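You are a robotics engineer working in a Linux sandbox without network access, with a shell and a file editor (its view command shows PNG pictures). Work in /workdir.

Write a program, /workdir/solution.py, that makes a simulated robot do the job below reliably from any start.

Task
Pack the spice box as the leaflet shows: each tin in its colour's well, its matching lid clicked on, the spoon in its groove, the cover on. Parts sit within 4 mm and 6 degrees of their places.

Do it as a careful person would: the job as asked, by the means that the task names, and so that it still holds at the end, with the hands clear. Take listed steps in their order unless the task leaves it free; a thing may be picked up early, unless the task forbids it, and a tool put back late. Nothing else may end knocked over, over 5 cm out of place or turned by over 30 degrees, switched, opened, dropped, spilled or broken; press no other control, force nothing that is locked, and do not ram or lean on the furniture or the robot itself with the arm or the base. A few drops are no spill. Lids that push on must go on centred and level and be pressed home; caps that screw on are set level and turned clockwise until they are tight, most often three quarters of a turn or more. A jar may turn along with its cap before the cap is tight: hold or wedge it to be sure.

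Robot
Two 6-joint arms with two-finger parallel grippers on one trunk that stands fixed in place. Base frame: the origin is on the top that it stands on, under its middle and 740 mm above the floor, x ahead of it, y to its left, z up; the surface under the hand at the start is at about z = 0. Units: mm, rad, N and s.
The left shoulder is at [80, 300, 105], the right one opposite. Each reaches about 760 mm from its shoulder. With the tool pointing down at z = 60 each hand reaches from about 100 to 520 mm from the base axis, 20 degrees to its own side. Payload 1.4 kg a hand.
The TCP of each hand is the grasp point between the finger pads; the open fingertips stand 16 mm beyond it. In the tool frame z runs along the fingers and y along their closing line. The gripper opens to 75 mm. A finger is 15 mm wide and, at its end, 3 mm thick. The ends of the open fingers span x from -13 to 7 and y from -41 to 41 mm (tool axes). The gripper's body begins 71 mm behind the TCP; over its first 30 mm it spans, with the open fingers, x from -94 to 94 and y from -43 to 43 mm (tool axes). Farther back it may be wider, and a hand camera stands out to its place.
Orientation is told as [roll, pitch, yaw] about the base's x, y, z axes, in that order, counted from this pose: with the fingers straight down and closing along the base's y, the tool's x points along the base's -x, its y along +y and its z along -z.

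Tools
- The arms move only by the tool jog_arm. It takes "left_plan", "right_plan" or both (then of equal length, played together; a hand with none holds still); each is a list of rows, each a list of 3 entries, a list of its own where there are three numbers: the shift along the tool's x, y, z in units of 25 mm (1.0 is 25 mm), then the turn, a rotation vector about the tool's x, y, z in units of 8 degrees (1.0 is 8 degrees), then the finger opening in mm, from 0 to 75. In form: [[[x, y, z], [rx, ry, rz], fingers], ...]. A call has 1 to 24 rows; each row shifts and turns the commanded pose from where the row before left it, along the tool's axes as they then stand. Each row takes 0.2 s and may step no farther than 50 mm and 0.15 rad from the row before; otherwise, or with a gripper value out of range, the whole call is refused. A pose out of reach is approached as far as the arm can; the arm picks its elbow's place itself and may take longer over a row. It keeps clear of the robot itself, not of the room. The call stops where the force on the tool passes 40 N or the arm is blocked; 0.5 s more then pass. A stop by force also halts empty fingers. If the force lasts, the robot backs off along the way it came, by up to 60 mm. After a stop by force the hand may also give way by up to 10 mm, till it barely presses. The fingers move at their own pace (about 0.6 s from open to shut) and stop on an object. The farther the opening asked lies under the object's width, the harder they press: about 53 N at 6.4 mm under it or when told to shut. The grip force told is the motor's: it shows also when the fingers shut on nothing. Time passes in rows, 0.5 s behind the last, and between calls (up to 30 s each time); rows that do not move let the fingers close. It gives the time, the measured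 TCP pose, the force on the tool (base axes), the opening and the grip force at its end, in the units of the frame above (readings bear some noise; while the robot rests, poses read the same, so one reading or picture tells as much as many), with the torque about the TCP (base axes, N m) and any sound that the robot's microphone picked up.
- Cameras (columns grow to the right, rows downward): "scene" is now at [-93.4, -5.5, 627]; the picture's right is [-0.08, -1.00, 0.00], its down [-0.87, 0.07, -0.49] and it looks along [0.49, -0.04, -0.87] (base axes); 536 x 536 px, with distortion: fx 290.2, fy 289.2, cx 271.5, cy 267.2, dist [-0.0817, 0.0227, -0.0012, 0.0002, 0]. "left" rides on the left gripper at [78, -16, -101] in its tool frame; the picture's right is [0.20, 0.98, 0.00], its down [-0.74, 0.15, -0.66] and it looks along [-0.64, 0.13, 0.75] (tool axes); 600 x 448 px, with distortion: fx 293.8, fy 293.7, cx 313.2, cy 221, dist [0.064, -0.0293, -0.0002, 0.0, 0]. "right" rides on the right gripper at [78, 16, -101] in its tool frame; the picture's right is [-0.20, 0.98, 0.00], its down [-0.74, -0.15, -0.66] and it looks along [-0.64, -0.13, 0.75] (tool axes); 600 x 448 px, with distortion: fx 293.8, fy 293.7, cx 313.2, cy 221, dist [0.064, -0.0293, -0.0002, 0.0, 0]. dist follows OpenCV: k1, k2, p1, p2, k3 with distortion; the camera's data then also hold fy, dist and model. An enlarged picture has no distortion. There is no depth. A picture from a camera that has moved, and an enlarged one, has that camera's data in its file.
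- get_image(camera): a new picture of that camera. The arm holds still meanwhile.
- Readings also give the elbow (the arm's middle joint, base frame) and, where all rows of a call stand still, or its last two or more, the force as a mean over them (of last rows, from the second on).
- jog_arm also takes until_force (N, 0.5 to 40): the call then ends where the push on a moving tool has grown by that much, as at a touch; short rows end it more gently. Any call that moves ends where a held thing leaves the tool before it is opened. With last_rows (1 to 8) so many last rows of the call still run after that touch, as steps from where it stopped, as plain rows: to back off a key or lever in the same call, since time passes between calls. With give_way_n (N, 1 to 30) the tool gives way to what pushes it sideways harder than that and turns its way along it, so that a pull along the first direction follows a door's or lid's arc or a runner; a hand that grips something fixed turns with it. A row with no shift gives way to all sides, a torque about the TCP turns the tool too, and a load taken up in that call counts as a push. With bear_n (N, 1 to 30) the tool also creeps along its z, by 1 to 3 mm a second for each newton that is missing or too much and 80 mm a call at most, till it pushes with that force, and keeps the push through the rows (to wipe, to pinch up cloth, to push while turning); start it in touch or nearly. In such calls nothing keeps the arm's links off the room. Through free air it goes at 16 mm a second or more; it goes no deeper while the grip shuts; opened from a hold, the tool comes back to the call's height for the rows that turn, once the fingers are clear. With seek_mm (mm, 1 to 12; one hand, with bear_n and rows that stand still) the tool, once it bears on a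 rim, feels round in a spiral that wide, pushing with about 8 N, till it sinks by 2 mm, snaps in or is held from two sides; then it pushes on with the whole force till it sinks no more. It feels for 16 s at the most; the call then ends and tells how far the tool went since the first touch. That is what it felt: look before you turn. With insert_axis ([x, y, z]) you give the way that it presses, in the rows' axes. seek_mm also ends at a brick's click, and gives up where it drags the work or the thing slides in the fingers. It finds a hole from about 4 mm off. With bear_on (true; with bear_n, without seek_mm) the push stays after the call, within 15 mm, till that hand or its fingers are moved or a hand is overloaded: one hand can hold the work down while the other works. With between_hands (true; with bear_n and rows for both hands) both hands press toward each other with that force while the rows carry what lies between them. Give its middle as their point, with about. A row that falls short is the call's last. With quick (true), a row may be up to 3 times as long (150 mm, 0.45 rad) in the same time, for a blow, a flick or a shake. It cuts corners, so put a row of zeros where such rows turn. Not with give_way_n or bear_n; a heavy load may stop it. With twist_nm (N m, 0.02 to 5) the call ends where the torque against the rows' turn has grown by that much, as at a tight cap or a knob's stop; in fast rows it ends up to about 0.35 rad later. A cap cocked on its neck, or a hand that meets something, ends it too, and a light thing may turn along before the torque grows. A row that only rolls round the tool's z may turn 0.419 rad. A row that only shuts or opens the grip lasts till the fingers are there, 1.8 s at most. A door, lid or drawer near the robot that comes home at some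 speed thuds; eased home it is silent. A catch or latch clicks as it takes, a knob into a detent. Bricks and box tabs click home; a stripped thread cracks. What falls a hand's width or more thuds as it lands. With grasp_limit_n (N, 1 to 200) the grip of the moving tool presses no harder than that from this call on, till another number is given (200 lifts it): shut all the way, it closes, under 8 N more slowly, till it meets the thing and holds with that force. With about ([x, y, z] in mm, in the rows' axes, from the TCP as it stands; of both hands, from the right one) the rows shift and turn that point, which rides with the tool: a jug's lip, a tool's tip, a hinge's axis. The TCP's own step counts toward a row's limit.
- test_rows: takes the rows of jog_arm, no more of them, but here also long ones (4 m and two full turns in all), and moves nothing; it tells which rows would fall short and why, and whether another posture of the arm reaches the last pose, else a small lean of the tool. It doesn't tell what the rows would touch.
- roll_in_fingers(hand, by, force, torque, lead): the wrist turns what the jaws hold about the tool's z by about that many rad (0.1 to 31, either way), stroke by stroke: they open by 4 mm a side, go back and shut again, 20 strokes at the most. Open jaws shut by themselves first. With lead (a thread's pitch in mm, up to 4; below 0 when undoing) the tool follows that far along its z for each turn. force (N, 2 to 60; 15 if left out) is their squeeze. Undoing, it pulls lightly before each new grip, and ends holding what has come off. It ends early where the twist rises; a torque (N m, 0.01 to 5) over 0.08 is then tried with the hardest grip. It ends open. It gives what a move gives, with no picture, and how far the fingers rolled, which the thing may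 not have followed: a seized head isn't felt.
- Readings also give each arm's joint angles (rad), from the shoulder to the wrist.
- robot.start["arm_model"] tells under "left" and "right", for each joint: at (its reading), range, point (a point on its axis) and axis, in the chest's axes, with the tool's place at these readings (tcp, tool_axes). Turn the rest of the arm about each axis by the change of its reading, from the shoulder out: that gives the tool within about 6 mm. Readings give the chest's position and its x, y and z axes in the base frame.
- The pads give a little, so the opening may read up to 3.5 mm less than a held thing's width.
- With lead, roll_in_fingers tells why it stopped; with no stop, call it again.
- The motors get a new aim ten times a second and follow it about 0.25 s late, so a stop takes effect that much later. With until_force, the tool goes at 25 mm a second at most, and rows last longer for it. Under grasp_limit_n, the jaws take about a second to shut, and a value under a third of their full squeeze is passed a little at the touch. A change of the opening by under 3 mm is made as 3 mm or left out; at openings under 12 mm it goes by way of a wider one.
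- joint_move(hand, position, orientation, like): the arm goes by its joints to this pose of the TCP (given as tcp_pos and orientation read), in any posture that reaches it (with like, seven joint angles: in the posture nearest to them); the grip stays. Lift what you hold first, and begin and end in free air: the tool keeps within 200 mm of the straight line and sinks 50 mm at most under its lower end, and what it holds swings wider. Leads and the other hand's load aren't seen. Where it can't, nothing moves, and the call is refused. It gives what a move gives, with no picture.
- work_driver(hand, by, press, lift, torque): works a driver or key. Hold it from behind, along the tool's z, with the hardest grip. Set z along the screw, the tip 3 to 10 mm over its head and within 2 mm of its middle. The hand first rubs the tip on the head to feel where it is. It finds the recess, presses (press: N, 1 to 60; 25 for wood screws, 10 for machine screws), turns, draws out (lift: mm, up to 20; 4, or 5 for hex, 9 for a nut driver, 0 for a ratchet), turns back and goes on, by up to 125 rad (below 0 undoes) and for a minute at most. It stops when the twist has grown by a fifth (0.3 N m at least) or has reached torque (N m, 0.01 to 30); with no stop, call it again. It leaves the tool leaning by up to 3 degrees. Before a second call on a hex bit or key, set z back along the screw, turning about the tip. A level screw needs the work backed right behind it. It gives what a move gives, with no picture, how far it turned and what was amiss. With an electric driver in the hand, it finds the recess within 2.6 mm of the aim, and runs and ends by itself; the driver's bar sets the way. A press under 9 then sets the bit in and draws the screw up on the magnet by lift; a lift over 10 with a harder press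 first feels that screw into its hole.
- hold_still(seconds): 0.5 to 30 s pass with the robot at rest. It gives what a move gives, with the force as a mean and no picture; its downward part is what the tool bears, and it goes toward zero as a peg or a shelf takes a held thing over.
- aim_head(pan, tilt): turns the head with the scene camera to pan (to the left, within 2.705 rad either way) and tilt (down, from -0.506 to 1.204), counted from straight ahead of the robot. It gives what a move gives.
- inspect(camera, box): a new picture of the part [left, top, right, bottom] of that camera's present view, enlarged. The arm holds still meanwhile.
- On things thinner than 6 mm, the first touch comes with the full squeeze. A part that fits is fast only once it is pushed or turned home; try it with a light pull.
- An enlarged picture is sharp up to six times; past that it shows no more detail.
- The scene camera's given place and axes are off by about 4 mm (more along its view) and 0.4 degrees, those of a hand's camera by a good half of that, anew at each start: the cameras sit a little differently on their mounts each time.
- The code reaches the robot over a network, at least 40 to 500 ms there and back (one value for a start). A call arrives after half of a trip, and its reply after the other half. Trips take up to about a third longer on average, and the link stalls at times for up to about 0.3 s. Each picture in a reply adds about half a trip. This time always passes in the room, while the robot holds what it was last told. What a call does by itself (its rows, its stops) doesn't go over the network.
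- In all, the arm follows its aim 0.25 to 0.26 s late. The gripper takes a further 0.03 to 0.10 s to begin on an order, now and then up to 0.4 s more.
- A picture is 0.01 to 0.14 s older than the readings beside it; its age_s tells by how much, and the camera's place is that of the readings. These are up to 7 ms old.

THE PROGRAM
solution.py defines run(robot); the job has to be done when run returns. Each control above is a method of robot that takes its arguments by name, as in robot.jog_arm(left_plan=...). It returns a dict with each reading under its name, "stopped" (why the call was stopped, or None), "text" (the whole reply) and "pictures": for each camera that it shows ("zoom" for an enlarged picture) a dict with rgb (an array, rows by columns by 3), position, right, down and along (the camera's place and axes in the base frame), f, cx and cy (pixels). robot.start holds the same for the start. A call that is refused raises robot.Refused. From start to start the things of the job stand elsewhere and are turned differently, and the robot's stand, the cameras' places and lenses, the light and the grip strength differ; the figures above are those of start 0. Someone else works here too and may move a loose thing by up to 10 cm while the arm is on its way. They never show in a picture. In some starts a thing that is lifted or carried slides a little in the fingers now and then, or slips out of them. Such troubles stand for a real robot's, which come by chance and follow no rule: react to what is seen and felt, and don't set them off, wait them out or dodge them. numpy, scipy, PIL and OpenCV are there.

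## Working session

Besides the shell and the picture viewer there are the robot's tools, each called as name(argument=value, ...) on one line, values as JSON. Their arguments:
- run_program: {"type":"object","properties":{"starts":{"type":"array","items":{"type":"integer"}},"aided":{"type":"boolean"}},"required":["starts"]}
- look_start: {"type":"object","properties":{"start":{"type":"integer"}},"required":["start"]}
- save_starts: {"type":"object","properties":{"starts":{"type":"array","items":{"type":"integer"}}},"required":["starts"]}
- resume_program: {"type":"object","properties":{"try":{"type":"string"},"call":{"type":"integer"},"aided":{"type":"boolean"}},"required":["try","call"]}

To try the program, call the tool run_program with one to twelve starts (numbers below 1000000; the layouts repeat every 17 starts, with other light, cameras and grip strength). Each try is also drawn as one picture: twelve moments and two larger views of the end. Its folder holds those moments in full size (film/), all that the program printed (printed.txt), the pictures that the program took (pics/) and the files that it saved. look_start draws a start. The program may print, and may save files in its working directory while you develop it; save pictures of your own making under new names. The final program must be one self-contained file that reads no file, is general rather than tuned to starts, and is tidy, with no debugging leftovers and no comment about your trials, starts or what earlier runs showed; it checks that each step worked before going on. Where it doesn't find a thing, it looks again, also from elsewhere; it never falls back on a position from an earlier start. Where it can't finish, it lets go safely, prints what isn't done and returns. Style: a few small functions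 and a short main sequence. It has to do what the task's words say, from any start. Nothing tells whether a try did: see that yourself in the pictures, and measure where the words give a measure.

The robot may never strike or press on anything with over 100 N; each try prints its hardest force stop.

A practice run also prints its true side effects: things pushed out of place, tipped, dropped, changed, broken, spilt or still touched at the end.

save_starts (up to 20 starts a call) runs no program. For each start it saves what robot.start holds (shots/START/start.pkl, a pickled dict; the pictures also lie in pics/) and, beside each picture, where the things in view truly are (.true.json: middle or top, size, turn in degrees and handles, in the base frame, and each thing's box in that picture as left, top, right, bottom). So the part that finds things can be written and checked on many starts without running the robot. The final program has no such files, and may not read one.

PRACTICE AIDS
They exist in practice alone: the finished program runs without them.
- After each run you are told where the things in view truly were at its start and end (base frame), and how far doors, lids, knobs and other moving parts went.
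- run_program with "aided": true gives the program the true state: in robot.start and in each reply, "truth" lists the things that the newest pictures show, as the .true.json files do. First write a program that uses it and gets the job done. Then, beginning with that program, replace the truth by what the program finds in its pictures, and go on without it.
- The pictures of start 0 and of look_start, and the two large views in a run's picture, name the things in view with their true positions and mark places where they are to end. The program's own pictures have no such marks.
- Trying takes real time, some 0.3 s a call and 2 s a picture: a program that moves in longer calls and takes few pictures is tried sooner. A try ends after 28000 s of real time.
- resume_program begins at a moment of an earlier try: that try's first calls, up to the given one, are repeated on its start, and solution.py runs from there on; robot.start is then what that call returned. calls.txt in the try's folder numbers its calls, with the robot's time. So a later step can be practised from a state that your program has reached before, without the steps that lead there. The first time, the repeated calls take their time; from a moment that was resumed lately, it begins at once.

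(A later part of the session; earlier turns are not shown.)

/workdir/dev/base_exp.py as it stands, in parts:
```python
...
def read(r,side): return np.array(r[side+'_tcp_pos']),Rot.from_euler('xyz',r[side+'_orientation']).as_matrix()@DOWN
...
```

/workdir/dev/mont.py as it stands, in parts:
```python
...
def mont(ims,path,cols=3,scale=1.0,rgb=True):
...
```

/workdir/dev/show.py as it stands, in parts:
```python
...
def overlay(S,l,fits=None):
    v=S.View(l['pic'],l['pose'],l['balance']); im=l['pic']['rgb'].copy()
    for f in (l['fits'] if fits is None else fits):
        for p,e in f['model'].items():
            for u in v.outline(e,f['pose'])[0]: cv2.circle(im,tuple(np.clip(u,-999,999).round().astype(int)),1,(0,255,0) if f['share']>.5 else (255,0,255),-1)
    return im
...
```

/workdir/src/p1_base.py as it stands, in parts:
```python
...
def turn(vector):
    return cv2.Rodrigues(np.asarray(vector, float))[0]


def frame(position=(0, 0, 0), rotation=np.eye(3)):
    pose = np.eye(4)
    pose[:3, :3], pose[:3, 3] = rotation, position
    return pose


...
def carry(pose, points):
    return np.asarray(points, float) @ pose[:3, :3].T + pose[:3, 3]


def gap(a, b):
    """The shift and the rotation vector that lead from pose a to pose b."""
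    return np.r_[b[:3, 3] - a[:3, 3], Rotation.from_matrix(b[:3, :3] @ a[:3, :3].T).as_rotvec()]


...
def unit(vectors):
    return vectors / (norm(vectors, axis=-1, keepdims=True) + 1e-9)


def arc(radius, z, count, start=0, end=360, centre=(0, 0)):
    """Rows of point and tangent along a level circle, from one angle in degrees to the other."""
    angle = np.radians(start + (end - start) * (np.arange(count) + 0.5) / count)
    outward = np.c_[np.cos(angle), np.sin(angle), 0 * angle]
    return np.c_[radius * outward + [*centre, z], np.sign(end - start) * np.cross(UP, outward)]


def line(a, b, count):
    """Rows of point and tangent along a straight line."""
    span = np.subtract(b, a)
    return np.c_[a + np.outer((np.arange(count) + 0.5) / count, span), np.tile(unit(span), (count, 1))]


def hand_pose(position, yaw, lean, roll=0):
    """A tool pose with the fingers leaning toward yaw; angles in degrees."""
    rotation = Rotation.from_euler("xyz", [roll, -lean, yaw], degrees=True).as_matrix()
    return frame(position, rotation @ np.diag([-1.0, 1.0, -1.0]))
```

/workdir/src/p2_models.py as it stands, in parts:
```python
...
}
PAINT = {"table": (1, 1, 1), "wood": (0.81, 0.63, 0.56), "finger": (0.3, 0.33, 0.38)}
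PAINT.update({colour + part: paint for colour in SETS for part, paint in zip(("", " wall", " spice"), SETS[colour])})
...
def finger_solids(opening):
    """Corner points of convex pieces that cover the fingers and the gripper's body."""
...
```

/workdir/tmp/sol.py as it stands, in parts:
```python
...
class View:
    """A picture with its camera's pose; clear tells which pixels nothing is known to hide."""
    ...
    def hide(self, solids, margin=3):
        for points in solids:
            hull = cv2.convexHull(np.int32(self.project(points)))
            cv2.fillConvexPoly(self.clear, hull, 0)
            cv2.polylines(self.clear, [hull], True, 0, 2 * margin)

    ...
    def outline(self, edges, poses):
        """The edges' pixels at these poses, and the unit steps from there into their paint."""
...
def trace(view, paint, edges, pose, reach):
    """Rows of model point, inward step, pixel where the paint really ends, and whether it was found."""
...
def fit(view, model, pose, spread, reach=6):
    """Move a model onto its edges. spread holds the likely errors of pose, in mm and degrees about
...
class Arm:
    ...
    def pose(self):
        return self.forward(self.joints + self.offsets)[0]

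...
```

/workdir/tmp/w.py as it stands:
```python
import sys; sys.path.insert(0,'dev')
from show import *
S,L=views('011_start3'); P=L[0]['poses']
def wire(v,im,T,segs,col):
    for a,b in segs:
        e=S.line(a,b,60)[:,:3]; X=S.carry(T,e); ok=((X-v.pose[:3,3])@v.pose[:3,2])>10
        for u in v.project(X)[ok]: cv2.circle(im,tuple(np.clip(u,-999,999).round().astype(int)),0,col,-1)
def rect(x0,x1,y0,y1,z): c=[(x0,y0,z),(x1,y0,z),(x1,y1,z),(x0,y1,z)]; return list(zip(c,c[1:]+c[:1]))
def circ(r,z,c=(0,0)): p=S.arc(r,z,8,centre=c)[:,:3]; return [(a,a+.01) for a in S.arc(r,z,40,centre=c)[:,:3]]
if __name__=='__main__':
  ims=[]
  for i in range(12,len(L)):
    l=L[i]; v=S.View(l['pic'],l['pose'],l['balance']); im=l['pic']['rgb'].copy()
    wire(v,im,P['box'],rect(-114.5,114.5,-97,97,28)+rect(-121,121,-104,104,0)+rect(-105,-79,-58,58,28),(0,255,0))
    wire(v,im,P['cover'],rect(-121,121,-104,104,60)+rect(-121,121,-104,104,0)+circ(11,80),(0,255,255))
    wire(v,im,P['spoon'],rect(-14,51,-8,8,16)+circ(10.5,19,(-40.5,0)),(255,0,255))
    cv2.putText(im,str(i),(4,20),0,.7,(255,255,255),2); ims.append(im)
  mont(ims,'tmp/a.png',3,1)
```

View /workdir/tmp/a.png

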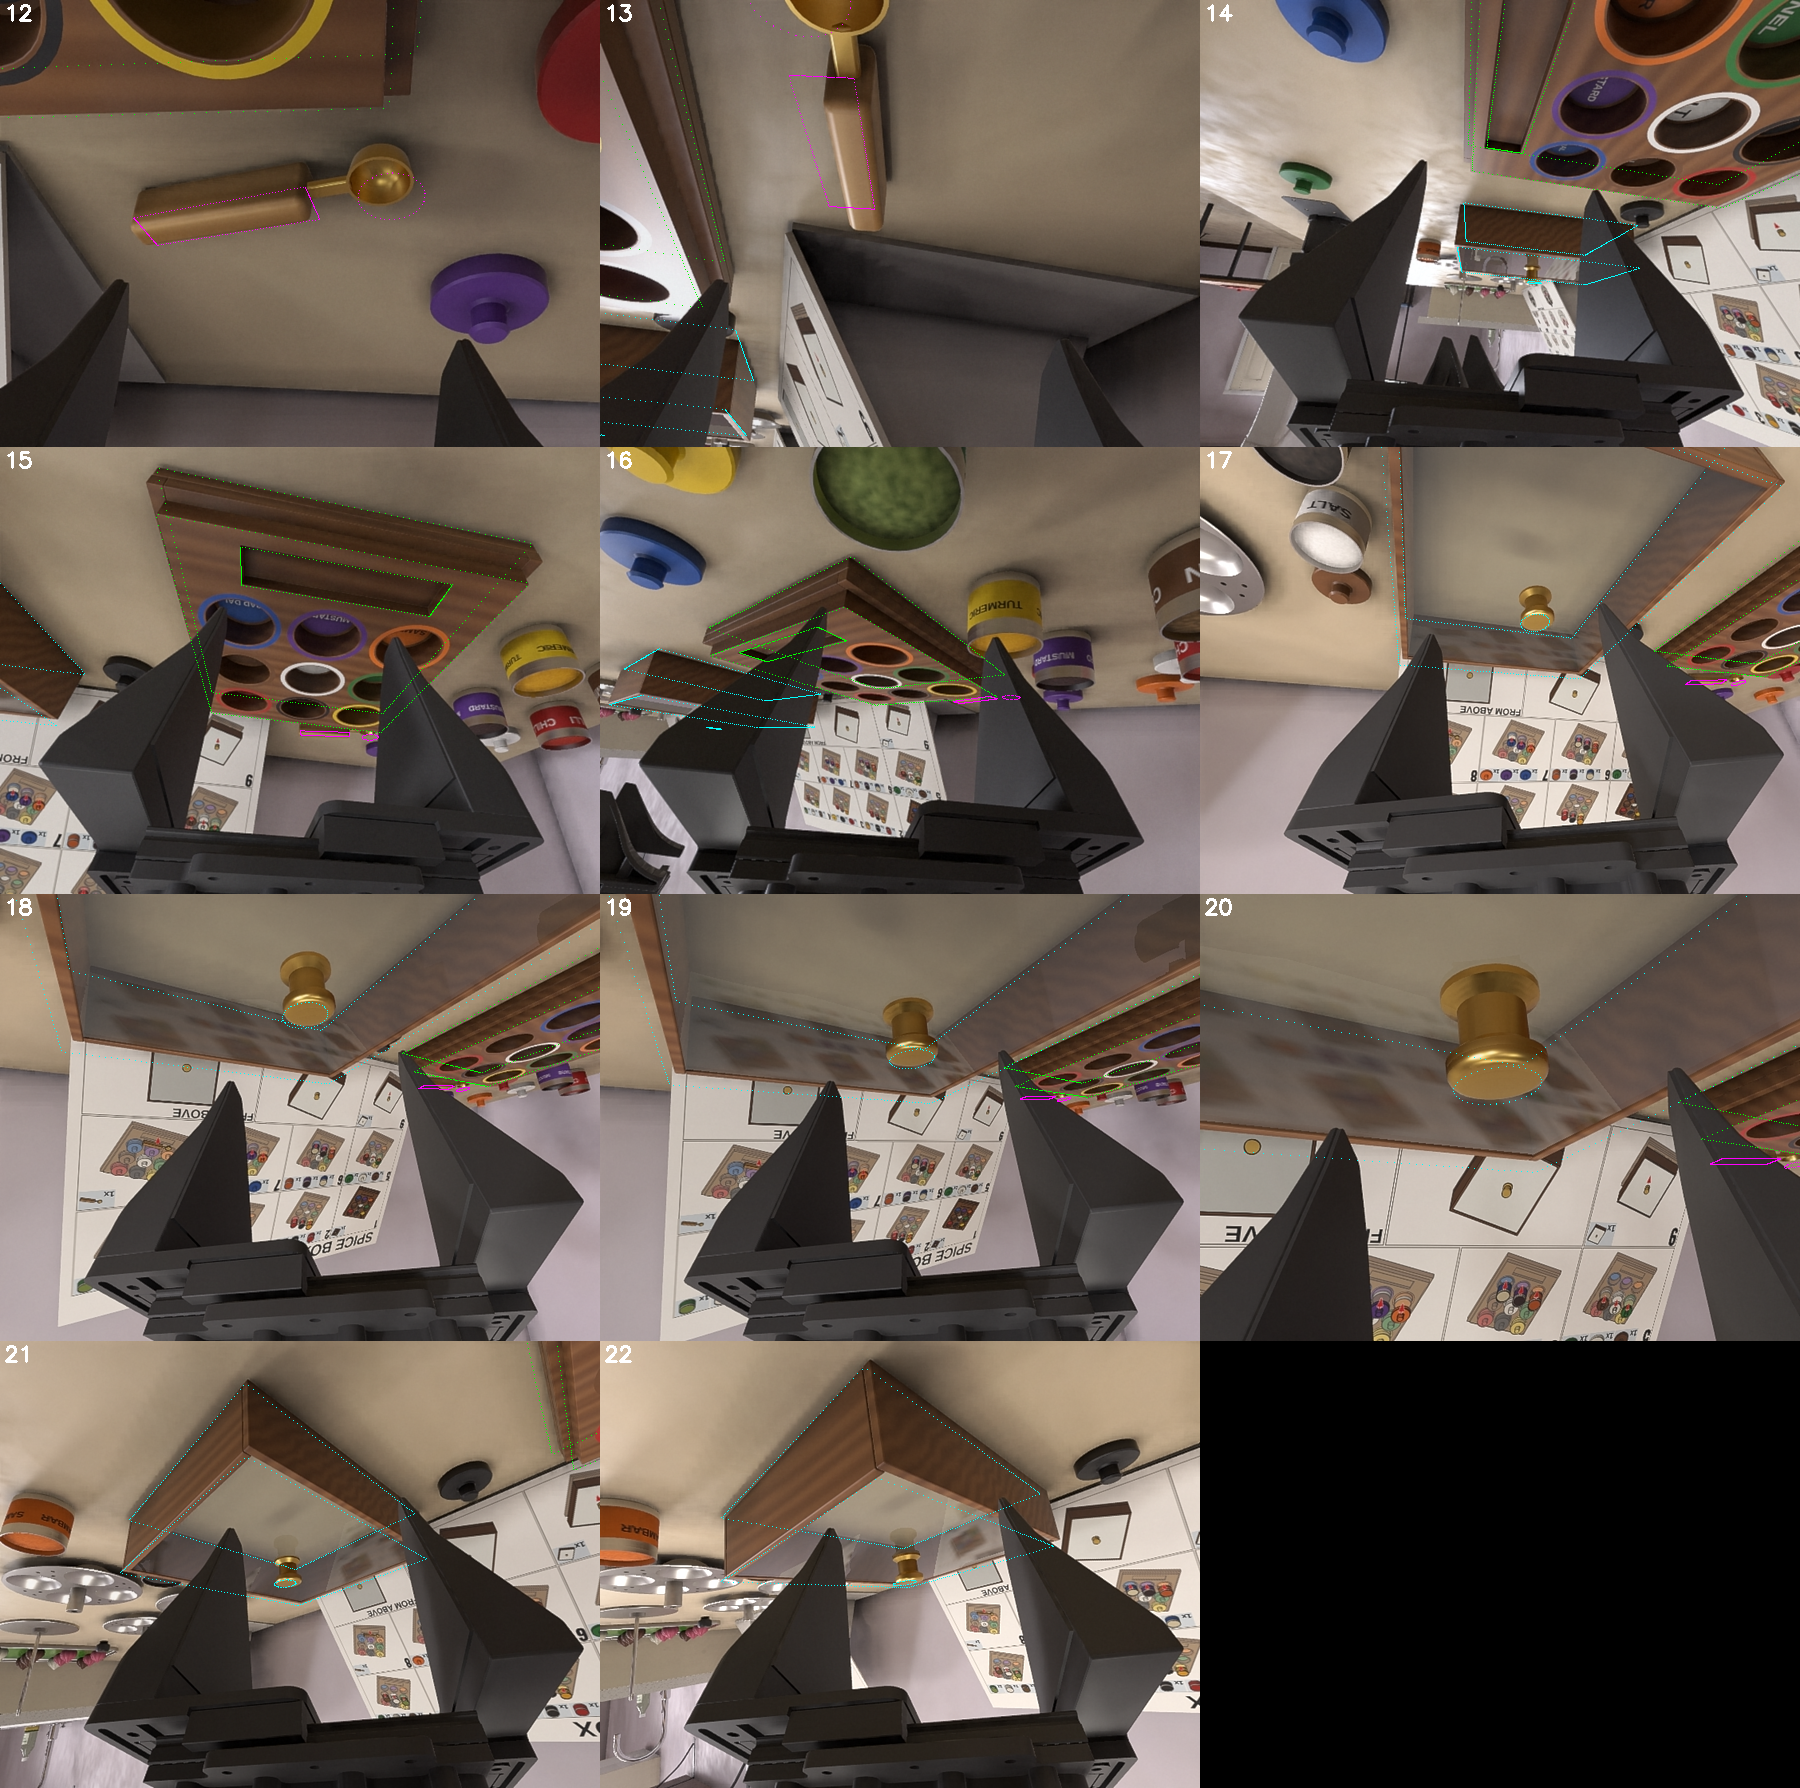

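```bash
cd /workdir && cat > tmp/w2.py <<'E'
import sys; sys.path.insert(0,'dev'); sys.path.insert(0,'tmp')
from w import *
from scipy.optimize import least_squares
V={i:S.View(L[i]['pic'],L[i]['pose'],L[i]['balance']) for i in range(len(L))}
for i,pts in ((12,[(220,215),(220,190),(380,160),(385,190),(330,187)]),(13,[(245,150),(272,150),(240,10),(245,50)]),(20,[(295,185),(295,125),(295,85),(100,232),(500,195)]),(22,[(220,100),(350,100),(200,180),(260,170)]),(17,[(198,100),(335,175),(300,215),(300,190)])):
    print(i,[V[i].colour[y,x] for x,y in pts])
# triangulate by hand-picked pixels
def ray(i,u):
    v=V[i]; d=v.pose[:3,:3]@np.r_[(np.array(u)-v.centre)/v.focal,1]; return v.pose[:3,3],d/np.linalg.norm(d)
ims=[]
for i,c,z in((12,(280,195),2.6),(13,(250,115),2.0),(20,(295,140),3),(22,(270,80),3),(16,(250,140),5),(15,(170,50),5)):
    im=L[i]['pic']['rgb']; im=(255*(im/255)**.7).astype(np.uint8)
    M=np.array([[z,0,450-z*c[0]],[0,z,230-z*c[1]]],float); im=cv2.warpAffine(im,M,(900,460),flags=cv2.INTER_CUBIC)
    v=V[i]; v.focal*=z; v.centre=v.centre*z+M[:,2]
    wire(v,im,P['box'],rect(-114,114,-96.5,96.5,28)+rect(-121,121,-104,104,0)+rect(-121,121,-104,104,12),(0,255,0))
    wire(v,im,P['cover'],rect(-121,121,-104,104,60)+rect(-115,115,-98,98,60)+rect(-121,121,-104,104,0)+circ(11,80)+circ(12,76)+circ(8,70)+circ(13,60),(0,255,255))
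    wire(v,im,P['spoon'],rect(-13.5,51,-6,6,19)+rect(-13.5,51,-6,6,0)+circ(10.5,13,(-40.5,0)),(255,0,255))
    ims.append(im)
mont(ims,'tmp/a.png',2,1)
E
python tmp/w2.py
```

```text
12 [array([1.57, 1.4 , 1.17], dtype=float32), array([0.81, 0.67, 0.49], dtype=float32), array([0.98, 0.81, 0.47], dtype=float32), array([1.06, 0.88, 0.48], dtype=float32), array([1.09, 0.91, 0.52], dtype=float32)]
13 [array([1.28, 1.17, 1.04], dtype=float32), array([0.72, 0.58, 0.42], dtype=float32), array([0.95, 0.72, 0.31], dtype=float32), array([1.25, 1.13, 0.72], dtype=float32)]
20 [array([1.29, 1.1 , 0.72], dtype=float32), array([1.01, 0.79, 0.37], dtype=float32), array([0.76, 0.63, 0.33], dtype=float32), array([0.96, 0.93, 1.  ], dtype=float32), array([1.02, 1.  , 1.  ], dtype=float32)]
22 [array([0.62, 0.48, 0.38], dtype=float32), array([0.45, 0.34, 0.26], dtype=float32), array([0.77, 0.64, 0.6 ], dtype=float32), array([0.99, 1.01, 1.06], dtype=float32)]
17 [array([0.87, 0.65, 0.54], dtype=float32), array([1.14, 0.98, 0.59], dtype=float32), array([0.64, 0.57, 0.56], dtype=float32), array([0.57, 0.53, 0.56], dtype=float32)]
```

View /workdir/tmp/a.png

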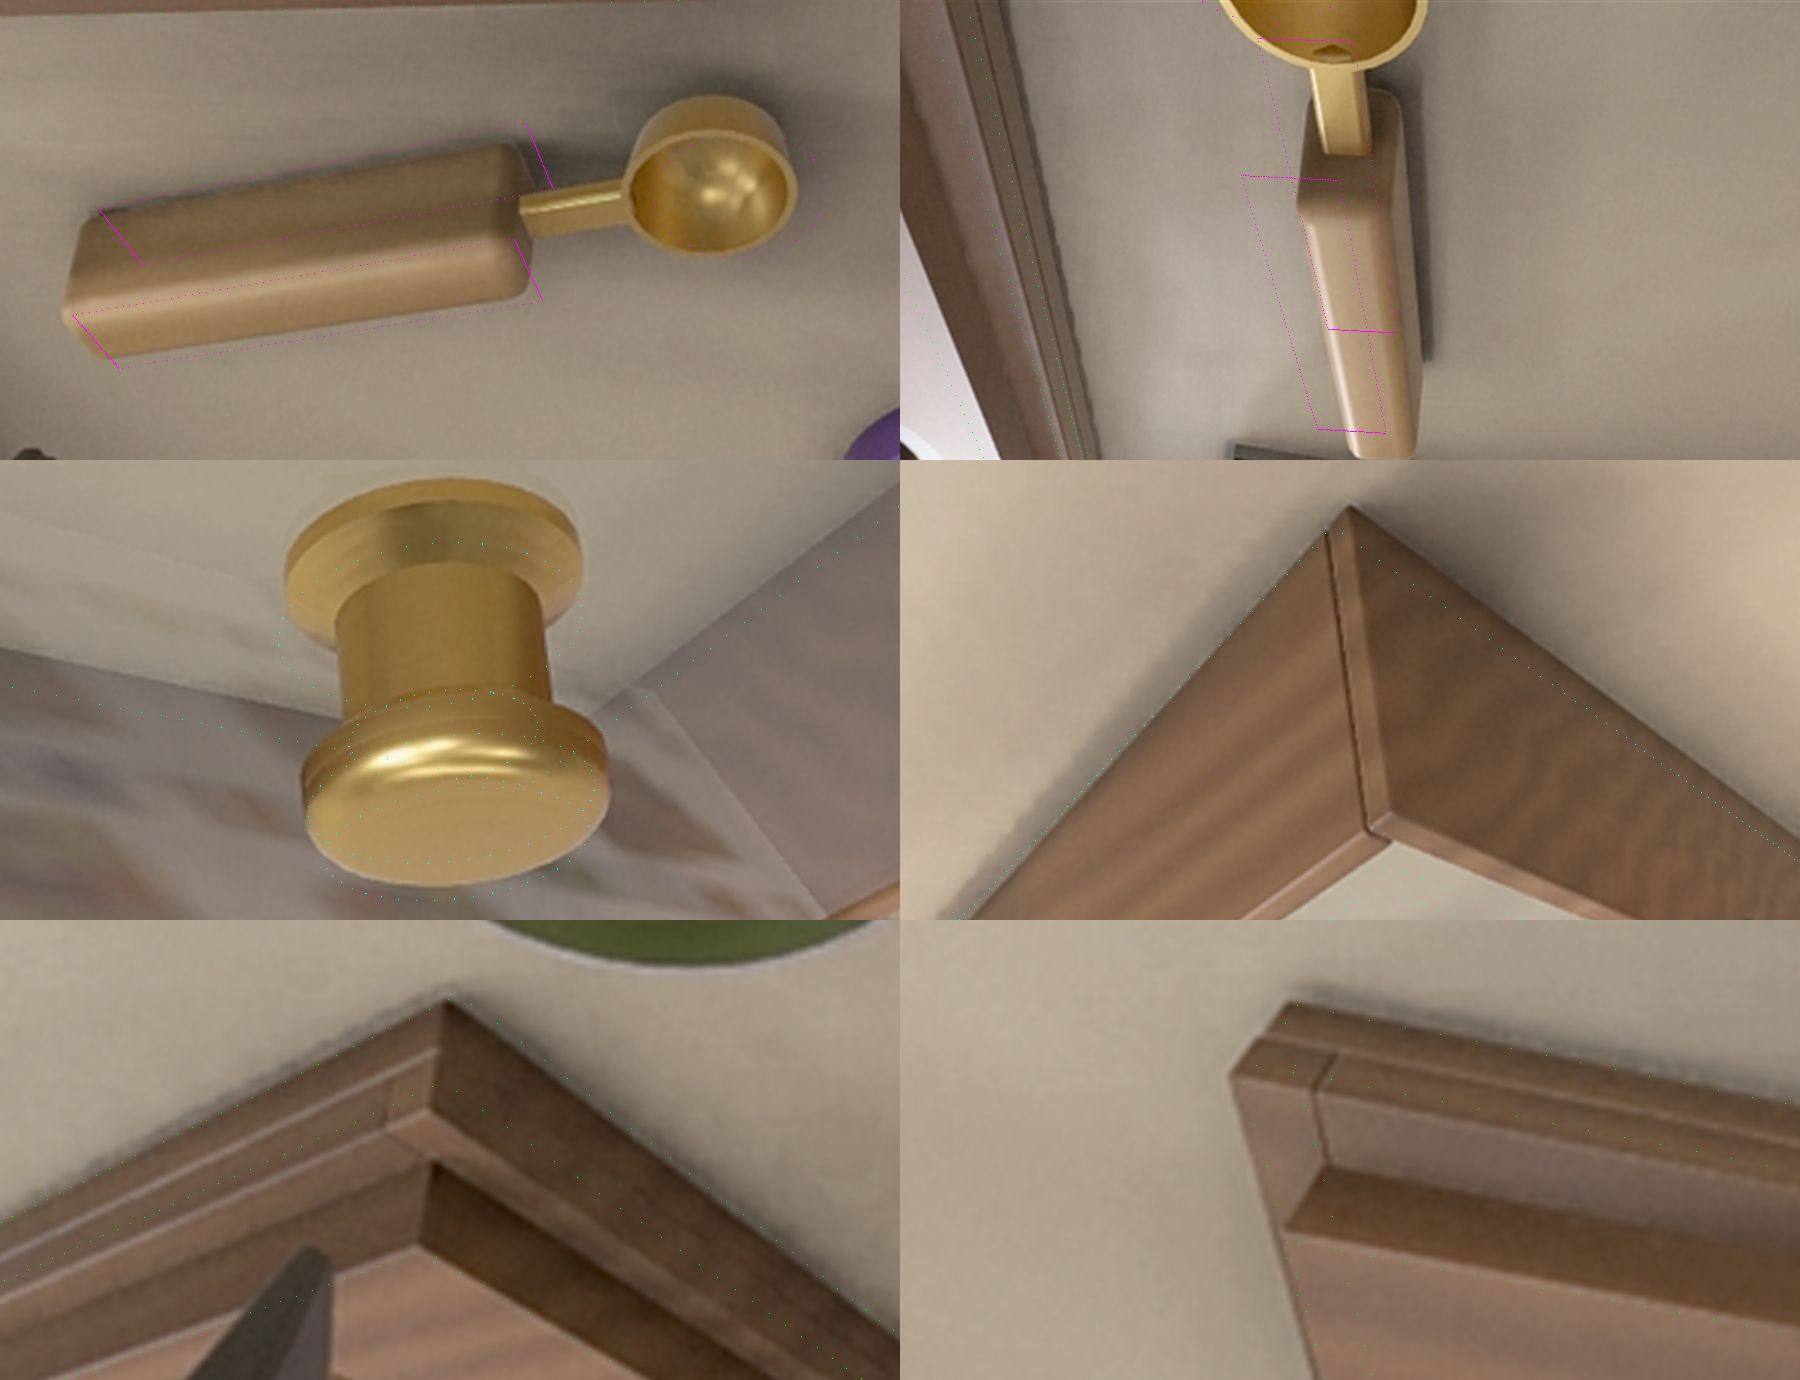

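```bash
cd /workdir && python - <<'E'
s=open('src/p1_base.py').read()
s=s.replace('''def hand_pose(''','''def loop(corners, spacing):
    """Rows of point and tangent round a polygon."""
    sides = zip(corners, np.roll(corners, -1, axis=0))
    return np.vstack([line(a, b, int(norm(b - a) / spacing) + 1) for a, b in sides])


def silhouette(points, eye, spacing):
    """The outline of a convex solid as seen from eye."""
    ahead = unit(points.mean(0) - eye)
    right = unit(np.cross(ahead, [0.001, 0, 1]))
    local = (points - eye) @ np.transpose([right, np.cross(right, ahead), ahead])
    corners = cv2.convexHull(np.float32(local[:, :2] / np.maximum(local[:, 2:], 5)), returnPoints=False)
    return loop(points[corners.ravel()], spacing)


def block(xs, ys, zs):
    return np.array([(x, y, z) for x in xs for y in ys for z in zs], float)


def lathe(*rings, centre=(0, 0)):
    """Points on a round solid, given as (radius, z) pairs."""
    return np.vstack([arc(radius, z, 32, centre=centre)[:, :3] for radius, z in rings])


def hand_pose(''')
open('src/p1_base.py','w').write(s)
s=open('src/p2_models.py').read()
s=s.replace('"finger": (0.3, 0.33, 0.38)}','"finger": (0.3, 0.33, 0.38),\n         "brass": (1.0, 0.83, 0.45), "handle": (0.98, 0.83, 0.63), "frame": (0.62, 0.47, 0.39)}')
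open('src/p2_models.py','w').write(s)
E
cat > tmp/w3.py <<'E'
import sys; sys.path.insert(0,'dev'); sys.path.insert(0,'tmp')
from w import *
from scipy.optimize import minimize
V={i:S.View(L[i]['pic'],L[i]['pose'],L[i]['balance']) for i in range(len(L))}
for i,v in V.items():
    l=L[i]; side='left' if 11<i<17 or i<6 else 'right'
    mount=S.frame((78,-16 if side=='left' else 16,-101),S.Rotation.from_matrix(np.array([[.2,.98,0],[-.74,.15,-.66],[-.64,.13,.75]] if side=='left' else [[-.2,.98,0],[-.74,-.15,-.66],[-.64,-.13,.75]]).T).as_matrix())
    v.hide([S.carry(v.pose@S.inv(mount),s) for s in S.finger_solids(75)],10)
def spoon(p,eye):
    x0,w,ch,zr,zb,rb,zm,rm=p
    H=np.r_[S.block((x0,51),(ch-w,w-ch),(ch,19-ch)),S.block((x0+ch,51-ch),(-w,w),(ch,19-ch)),S.block((x0+ch,51-ch),(ch-w,w-ch),(0,19))]
    return {'handle':S.silhouette(H,eye,3),'brass':S.silhouette(S.lathe((10.5,zr),(rm,zm),(rb,zb),centre=(-40.5,0)),eye,3)}
def cover(p,eye):
    h,t,r,z0,z1,r1=p
    return {'frame':S.silhouette(S.block((-121,121),(-104,104),(0,h)),eye,8),'wood':S.loop(np.array([(-1,-1,0),(-1,1,0),(1,1,0),(1,-1,0)])*[121-t,104-t,0]+[0,0,h],8),
            'brass':S.silhouette(S.lathe((r,z0),(r,z1),(r1,80)),eye,3)}
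ims=[]
for name,fn,p,ids in(('spoon',spoon,[-13.5,5.5,1.2,14,3,5,8,9.5],(12,13)),('cover',cover,[56,5,11.3,74,78,9.5],(17,18,19,20,21,22))):
    p=np.array(p,float); poses={i:P[name] for i in ids}
    for it in range(5):
        T={}
        for i in ids:
            eye=S.carry(S.inv(poses[i]),V[i].pose[:3,3]); F=S.fit(V[i],fn(p,eye),poses[i],(5,5,4,.5,.5,2),25 if it==0 and name=='spoon' else 8); poses[i]=F.pose
            m=fn(p,eye); t=np.vstack([S.trace(V[i],k,e,F.pose,4) for k,e in m.items()]); T[i]=t[t[:,7]>0],eye,F
        from scipy.optimize import least_squares
        def res(x):
            o=[(x[:len(p)]-p)/3]
            for k,i in enumerate(ids):
                s=x[len(p)+6*k:][:6]; t,eye,F=T[i]; e=np.vstack(list(fn(x[:len(p)],eye).values())); uv,n=V[i].outline(e,poses[i]@S.frame(s[:3],S.turn(s[3:]/100)))
                j=(np.linalg.norm(uv[None]-t[:,None,5:7],axis=2)+30*(1-t[:,3:5]@n.T)).argmin(1); o+= [((uv[j]-t[:,5:7])*n[j]).sum(1),s/3]
            return np.concatenate(o)
        x=least_squares(res,np.r_[p,np.zeros(6*len(ids))],loss='cauchy',diff_step=None,max_nfev=10).x; p=x[:len(p)]
    print(name,p,[(round(T[i][2].share,2),S.gap(P[name],poses[i])[:3]) for i in ids])
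    for i in ids[:2] if name=='spoon' else (17,19,20,22): ims.append(overlay(S,L[i],[dict(model=fn(p,T[i][1]),pose=poses[i],share=1)]))
mont(ims,'tmp/a.png',3,.9)
E
python tmp/w3.py
```

```text
spoon [-16.47   5.87   2.    11.74   2.     7.01   4.79   8.66] [(0.73, array([ 0.12, -3.69,  1.01])), (0.58, array([  7.08, -13.93, -10.26]))]
cover [54.8   6.23 12.89 73.95 77.34 10.94] [(0.73, array([-2.34,  2.52,  0.46])), (0.78, array([-1.91,  3.72, -1.48])), (0.68, array([-0.05,  1.85, -1.97])), (0.51, array([-1.07,  1.06, -1.24])), (0.76, array([-0.62,  5.05,  1.92])), (0.7, array([0.19, 5.68, 0.87]))]
```

View /workdir/tmp/a.png

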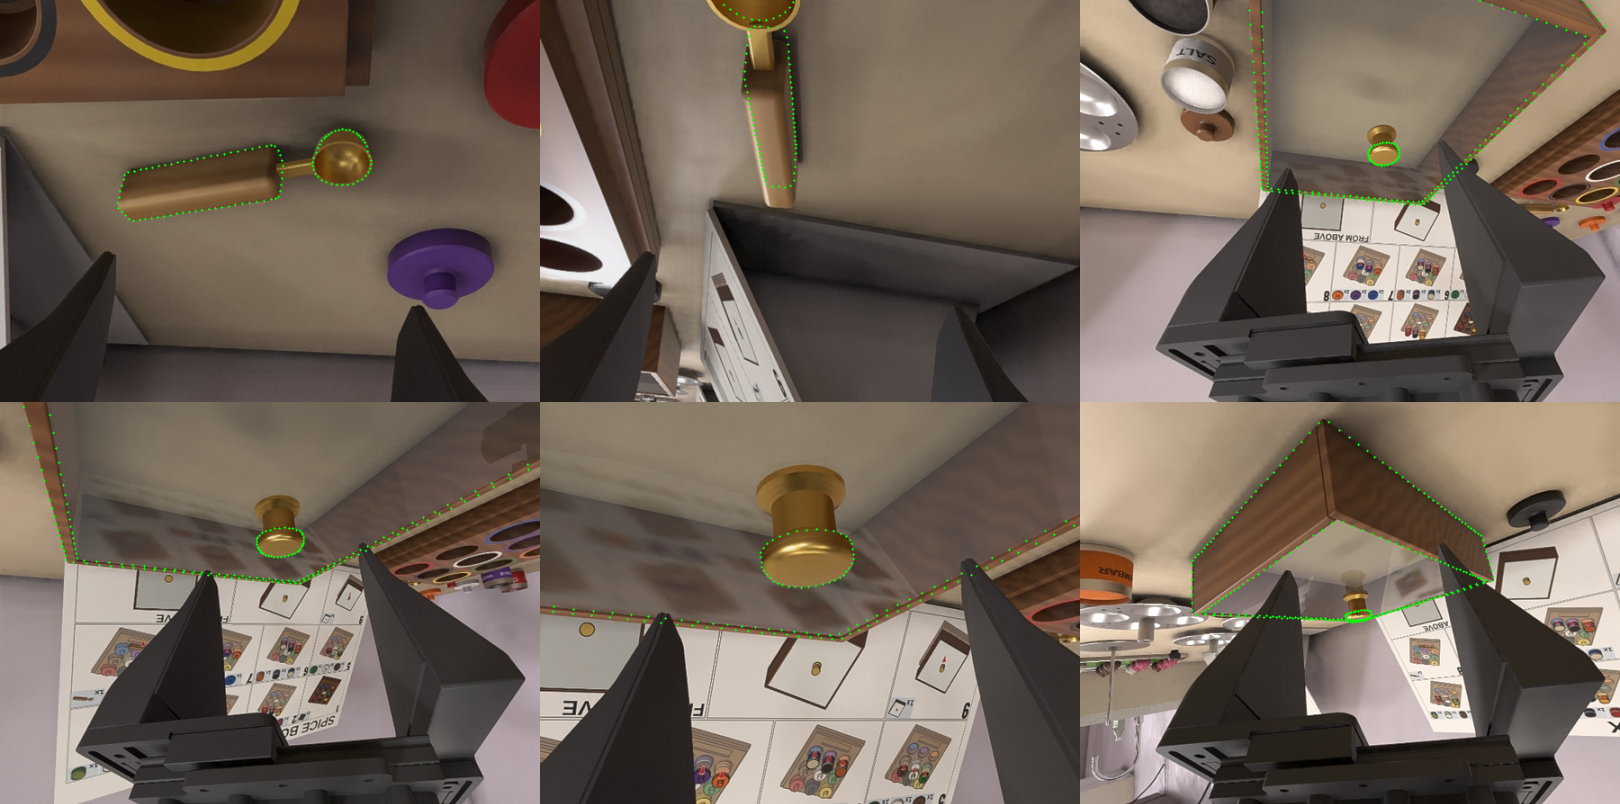

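```bash
cd /workdir && cat src/p1_base.py src/p2_models.py
```

```text
"""Pack the spice box: tins, lids, spoon and cover, in the leaflet's order.

Lengths are in mm and poses are 4 x 4 matrices in the base frame. The hand cameras find each
thing by fitting a model of it, and the box itself serves to calibrate both arms.
"""
from collections import namedtuple

import cv2
import numpy as np
from numpy.linalg import inv, norm
from scipy.optimize import least_squares
from scipy.spatial.transform import Rotation

UP = np.array([0.0, 0.0, 1.0])


class Trouble(Exception):
    """A step did not work."""


# ---------------------------------------------------------------- geometry

def turn(vector):
    return cv2.Rodrigues(np.asarray(vector, float))[0]


def frame(position=(0, 0, 0), rotation=np.eye(3)):
    pose = np.eye(4)
    pose[:3, :3], pose[:3, 3] = rotation, position
    return pose


def upright(position, yaw=0.0):
    return frame(position, turn(UP * yaw))


def carry(pose, points):
    return np.asarray(points, float) @ pose[:3, :3].T + pose[:3, 3]


def gap(a, b):
    """The shift and the rotation vector that lead from pose a to pose b."""
    return np.r_[b[:3, 3] - a[:3, 3], Rotation.from_matrix(b[:3, :3] @ a[:3, :3].T).as_rotvec()]


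def nudge(pose, step):
    return frame(pose[:3, 3] + step[:3], turn(step[3:]) @ pose[:3, :3])


def between(a, b, stride, angle):
    """Poses from just after a up to b, at most stride and angle apart."""
    way = gap(a, b)
    count = int(max(norm(way[:3]) / stride, norm(way[3:]) / angle)) + 1
    return [nudge(a, way * k / count) for k in range(1, count + 1)]


def raised(pose, height):
    return frame(UP * height) @ pose


def heading(vector):
    return np.arctan2(vector[1], vector[0])


def unit(vectors):
    return vectors / (norm(vectors, axis=-1, keepdims=True) + 1e-9)


def arc(radius, z, count, start=0, end=360, centre=(0, 0)):
    """Rows of point and tangent along a level circle, from one angle in degrees to the other."""
    angle = np.radians(start + (end - start) * (np.arange(count) + 0.5) / count)
    outward = np.c_[np.cos(angle), np.sin(angle), 0 * angle]
    return np.c_[radius * outward + [*centre, z], np.sign(end - start) * np.cross(UP, outward)]


def line(a, b, count):
    """Rows of point and tangent along a straight line."""
    span = np.subtract(b, a)
    return np.c_[a + np.outer((np.arange(count) + 0.5) / count, span), np.tile(unit(span), (count, 1))]


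def loop(corners, spacing):
    """Rows of point and tangent round a polygon."""
    sides = zip(corners, np.roll(corners, -1, axis=0))
    return np.vstack([line(a, b, int(norm(b - a) / spacing) + 1) for a, b in sides])


def silhouette(points, eye, spacing):
    """The outline of a convex solid as seen from eye."""
    ahead = unit(points.mean(0) - eye)
    right = unit(np.cross(ahead, [0.001, 0, 1]))
    local = (points - eye) @ np.transpose([right, np.cross(right, ahead), ahead])
    corners = cv2.convexHull(np.float32(local[:, :2] / np.maximum(local[:, 2:], 5)), returnPoints=False)
    return loop(points[corners.ravel()], spacing)


def block(xs, ys, zs):
    return np.array([(x, y, z) for x in xs for y in ys for z in zs], float)


def lathe(*rings, centre=(0, 0)):
    """Points on a round solid, given as (radius, z) pairs."""
    return np.vstack([arc(radius, z, 32, centre=centre)[:, :3] for radius, z in rings])


def hand_pose(position, yaw, lean, roll=0):
    """A tool pose with the fingers leaning toward yaw; angles in degrees."""
    rotation = Rotation.from_euler("xyz", [roll, -lean, yaw], degrees=True).as_matrix()
    return frame(position, rotation @ np.diag([-1.0, 1.0, -1.0]))

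# ---------------------------------------------------------------- what the things look like

# Paints are multiples of the table's colour. For each set: faces that look up, walls, the spice.
SETS = {
    "red": ((1.0, 0.35, 0.38), (0.62, 0.22, 0.21), (0.92, 0.37, 0.36)),
    "black": ((0.34, 0.35, 0.4), (0.22, 0.21, 0.2), (0.37, 0.38, 0.43)),
    "yellow": ((1.2, 1.12, 0.5), (0.82, 0.73, 0.24), (1.16, 0.94, 0.34)),
    "brown": ((0.7, 0.54, 0.48), (0.48, 0.36, 0.3), (0.63, 0.54, 0.45)),
    "white": ((1.45, 1.57, 1.85), (0.75, 0.78, 0.87), (1.4, 1.55, 1.85)),
    "green": ((0.37, 0.72, 0.47), (0.28, 0.52, 0.34), (0.74, 0.92, 0.62)),
    "blue": ((0.37, 0.59, 1.22), (0.22, 0.36, 0.72), (1.85, 1.95, 2.08)),
    "purple": ((0.58, 0.42, 1.05), (0.38, 0.27, 0.6), (0.42, 0.37, 0.44)),
    "orange": ((1.2, 0.68, 0.33), (0.66, 0.39, 0.19), (0.92, 0.55, 0.33)),
}
PAINT = {"table": (1, 1, 1), "wood": (0.81, 0.63, 0.56), "finger": (0.3, 0.33, 0.38),
         "brass": (1.0, 0.83, 0.45), "handle": (0.98, 0.83, 0.63), "frame": (0.62, 0.47, 0.39)}
PAINT.update({colour + part: paint for colour in SETS for part, paint in zip(("", " wall", " spice"), SETS[colour])})
ROWS = (("red", "black", "yellow"), ("brown", "white", "green"), ("blue", "purple", "orange"))
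WELLS = {colour: (77 - 60 * i, 60 * j - 60) for i, row in enumerate(ROWS) for j, colour in enumerate(row)}
BOX_TOP = 28

# A model maps each paint to edges that have this paint on their left.
BOX = {colour: arc(27.8, BOX_TOP, 36, centre=well) for colour, well in WELLS.items() if colour != "brown"}


def sides(radius, low, high, count):
    """The outline of an upright cylinder's wall, seen from -x."""
    x, y = -0.14 * radius, 0.99 * radius
    return np.r_[line((x, -y, low), (x, -y, high), count), line((x, y, high), (x, y, low), count)]


def tin_model(colour):
    label = np.r_[arc(22.1, 6, 20, 105, 255), arc(22.1, 31, 20, 255, 105), sides(22.1, 8, 29, 8)]
    return {colour + " wall": label, colour + " spice": arc(20.9, 40, 48)}


def lid_model(colour):
    return {colour + " wall": np.r_[arc(25, 0, 32, 100, 260), sides(25, 1, 8, 3)], colour: arc(24.7, 9.5, 32, -90, 90)}


FINGER = ((13, -9, 1.6), (-13, -28, 6.3), (-48, -49, 20.5), (-75, -94, 25))  # z, far edge's x, thickness


def finger_model(opening):
    edges = []
    for side in (-1, 1):
        outer = [(7.8, side * (opening / 2 + thickness), z) for z, _, thickness in FINGER[2::-1]]
        inner = [(far, side * opening / 2, z) for z, far, _ in FINGER[:3]]
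        edges += [line(*pair[::side], 10) for corners in (outer, inner) for pair in zip(corners, corners[1:])]
    return {"finger": np.vstack(edges)}


def finger_solids(opening):
    """Corner points of convex pieces that cover the fingers and the gripper's body."""
    solids = [[(x, y, z) for x in (-94, 12) for y in (-65, 65) for z in (-62, -85)]]
    for side in (-1, 1):
        slices = [[(x, side * (opening / 2 + y), z) for x in (8, far) for y in (0, thickness)] for z, far, thickness in FINGER]
        solids += [a + b for a, b in zip(slices, slices[1:])]
    return solids
```

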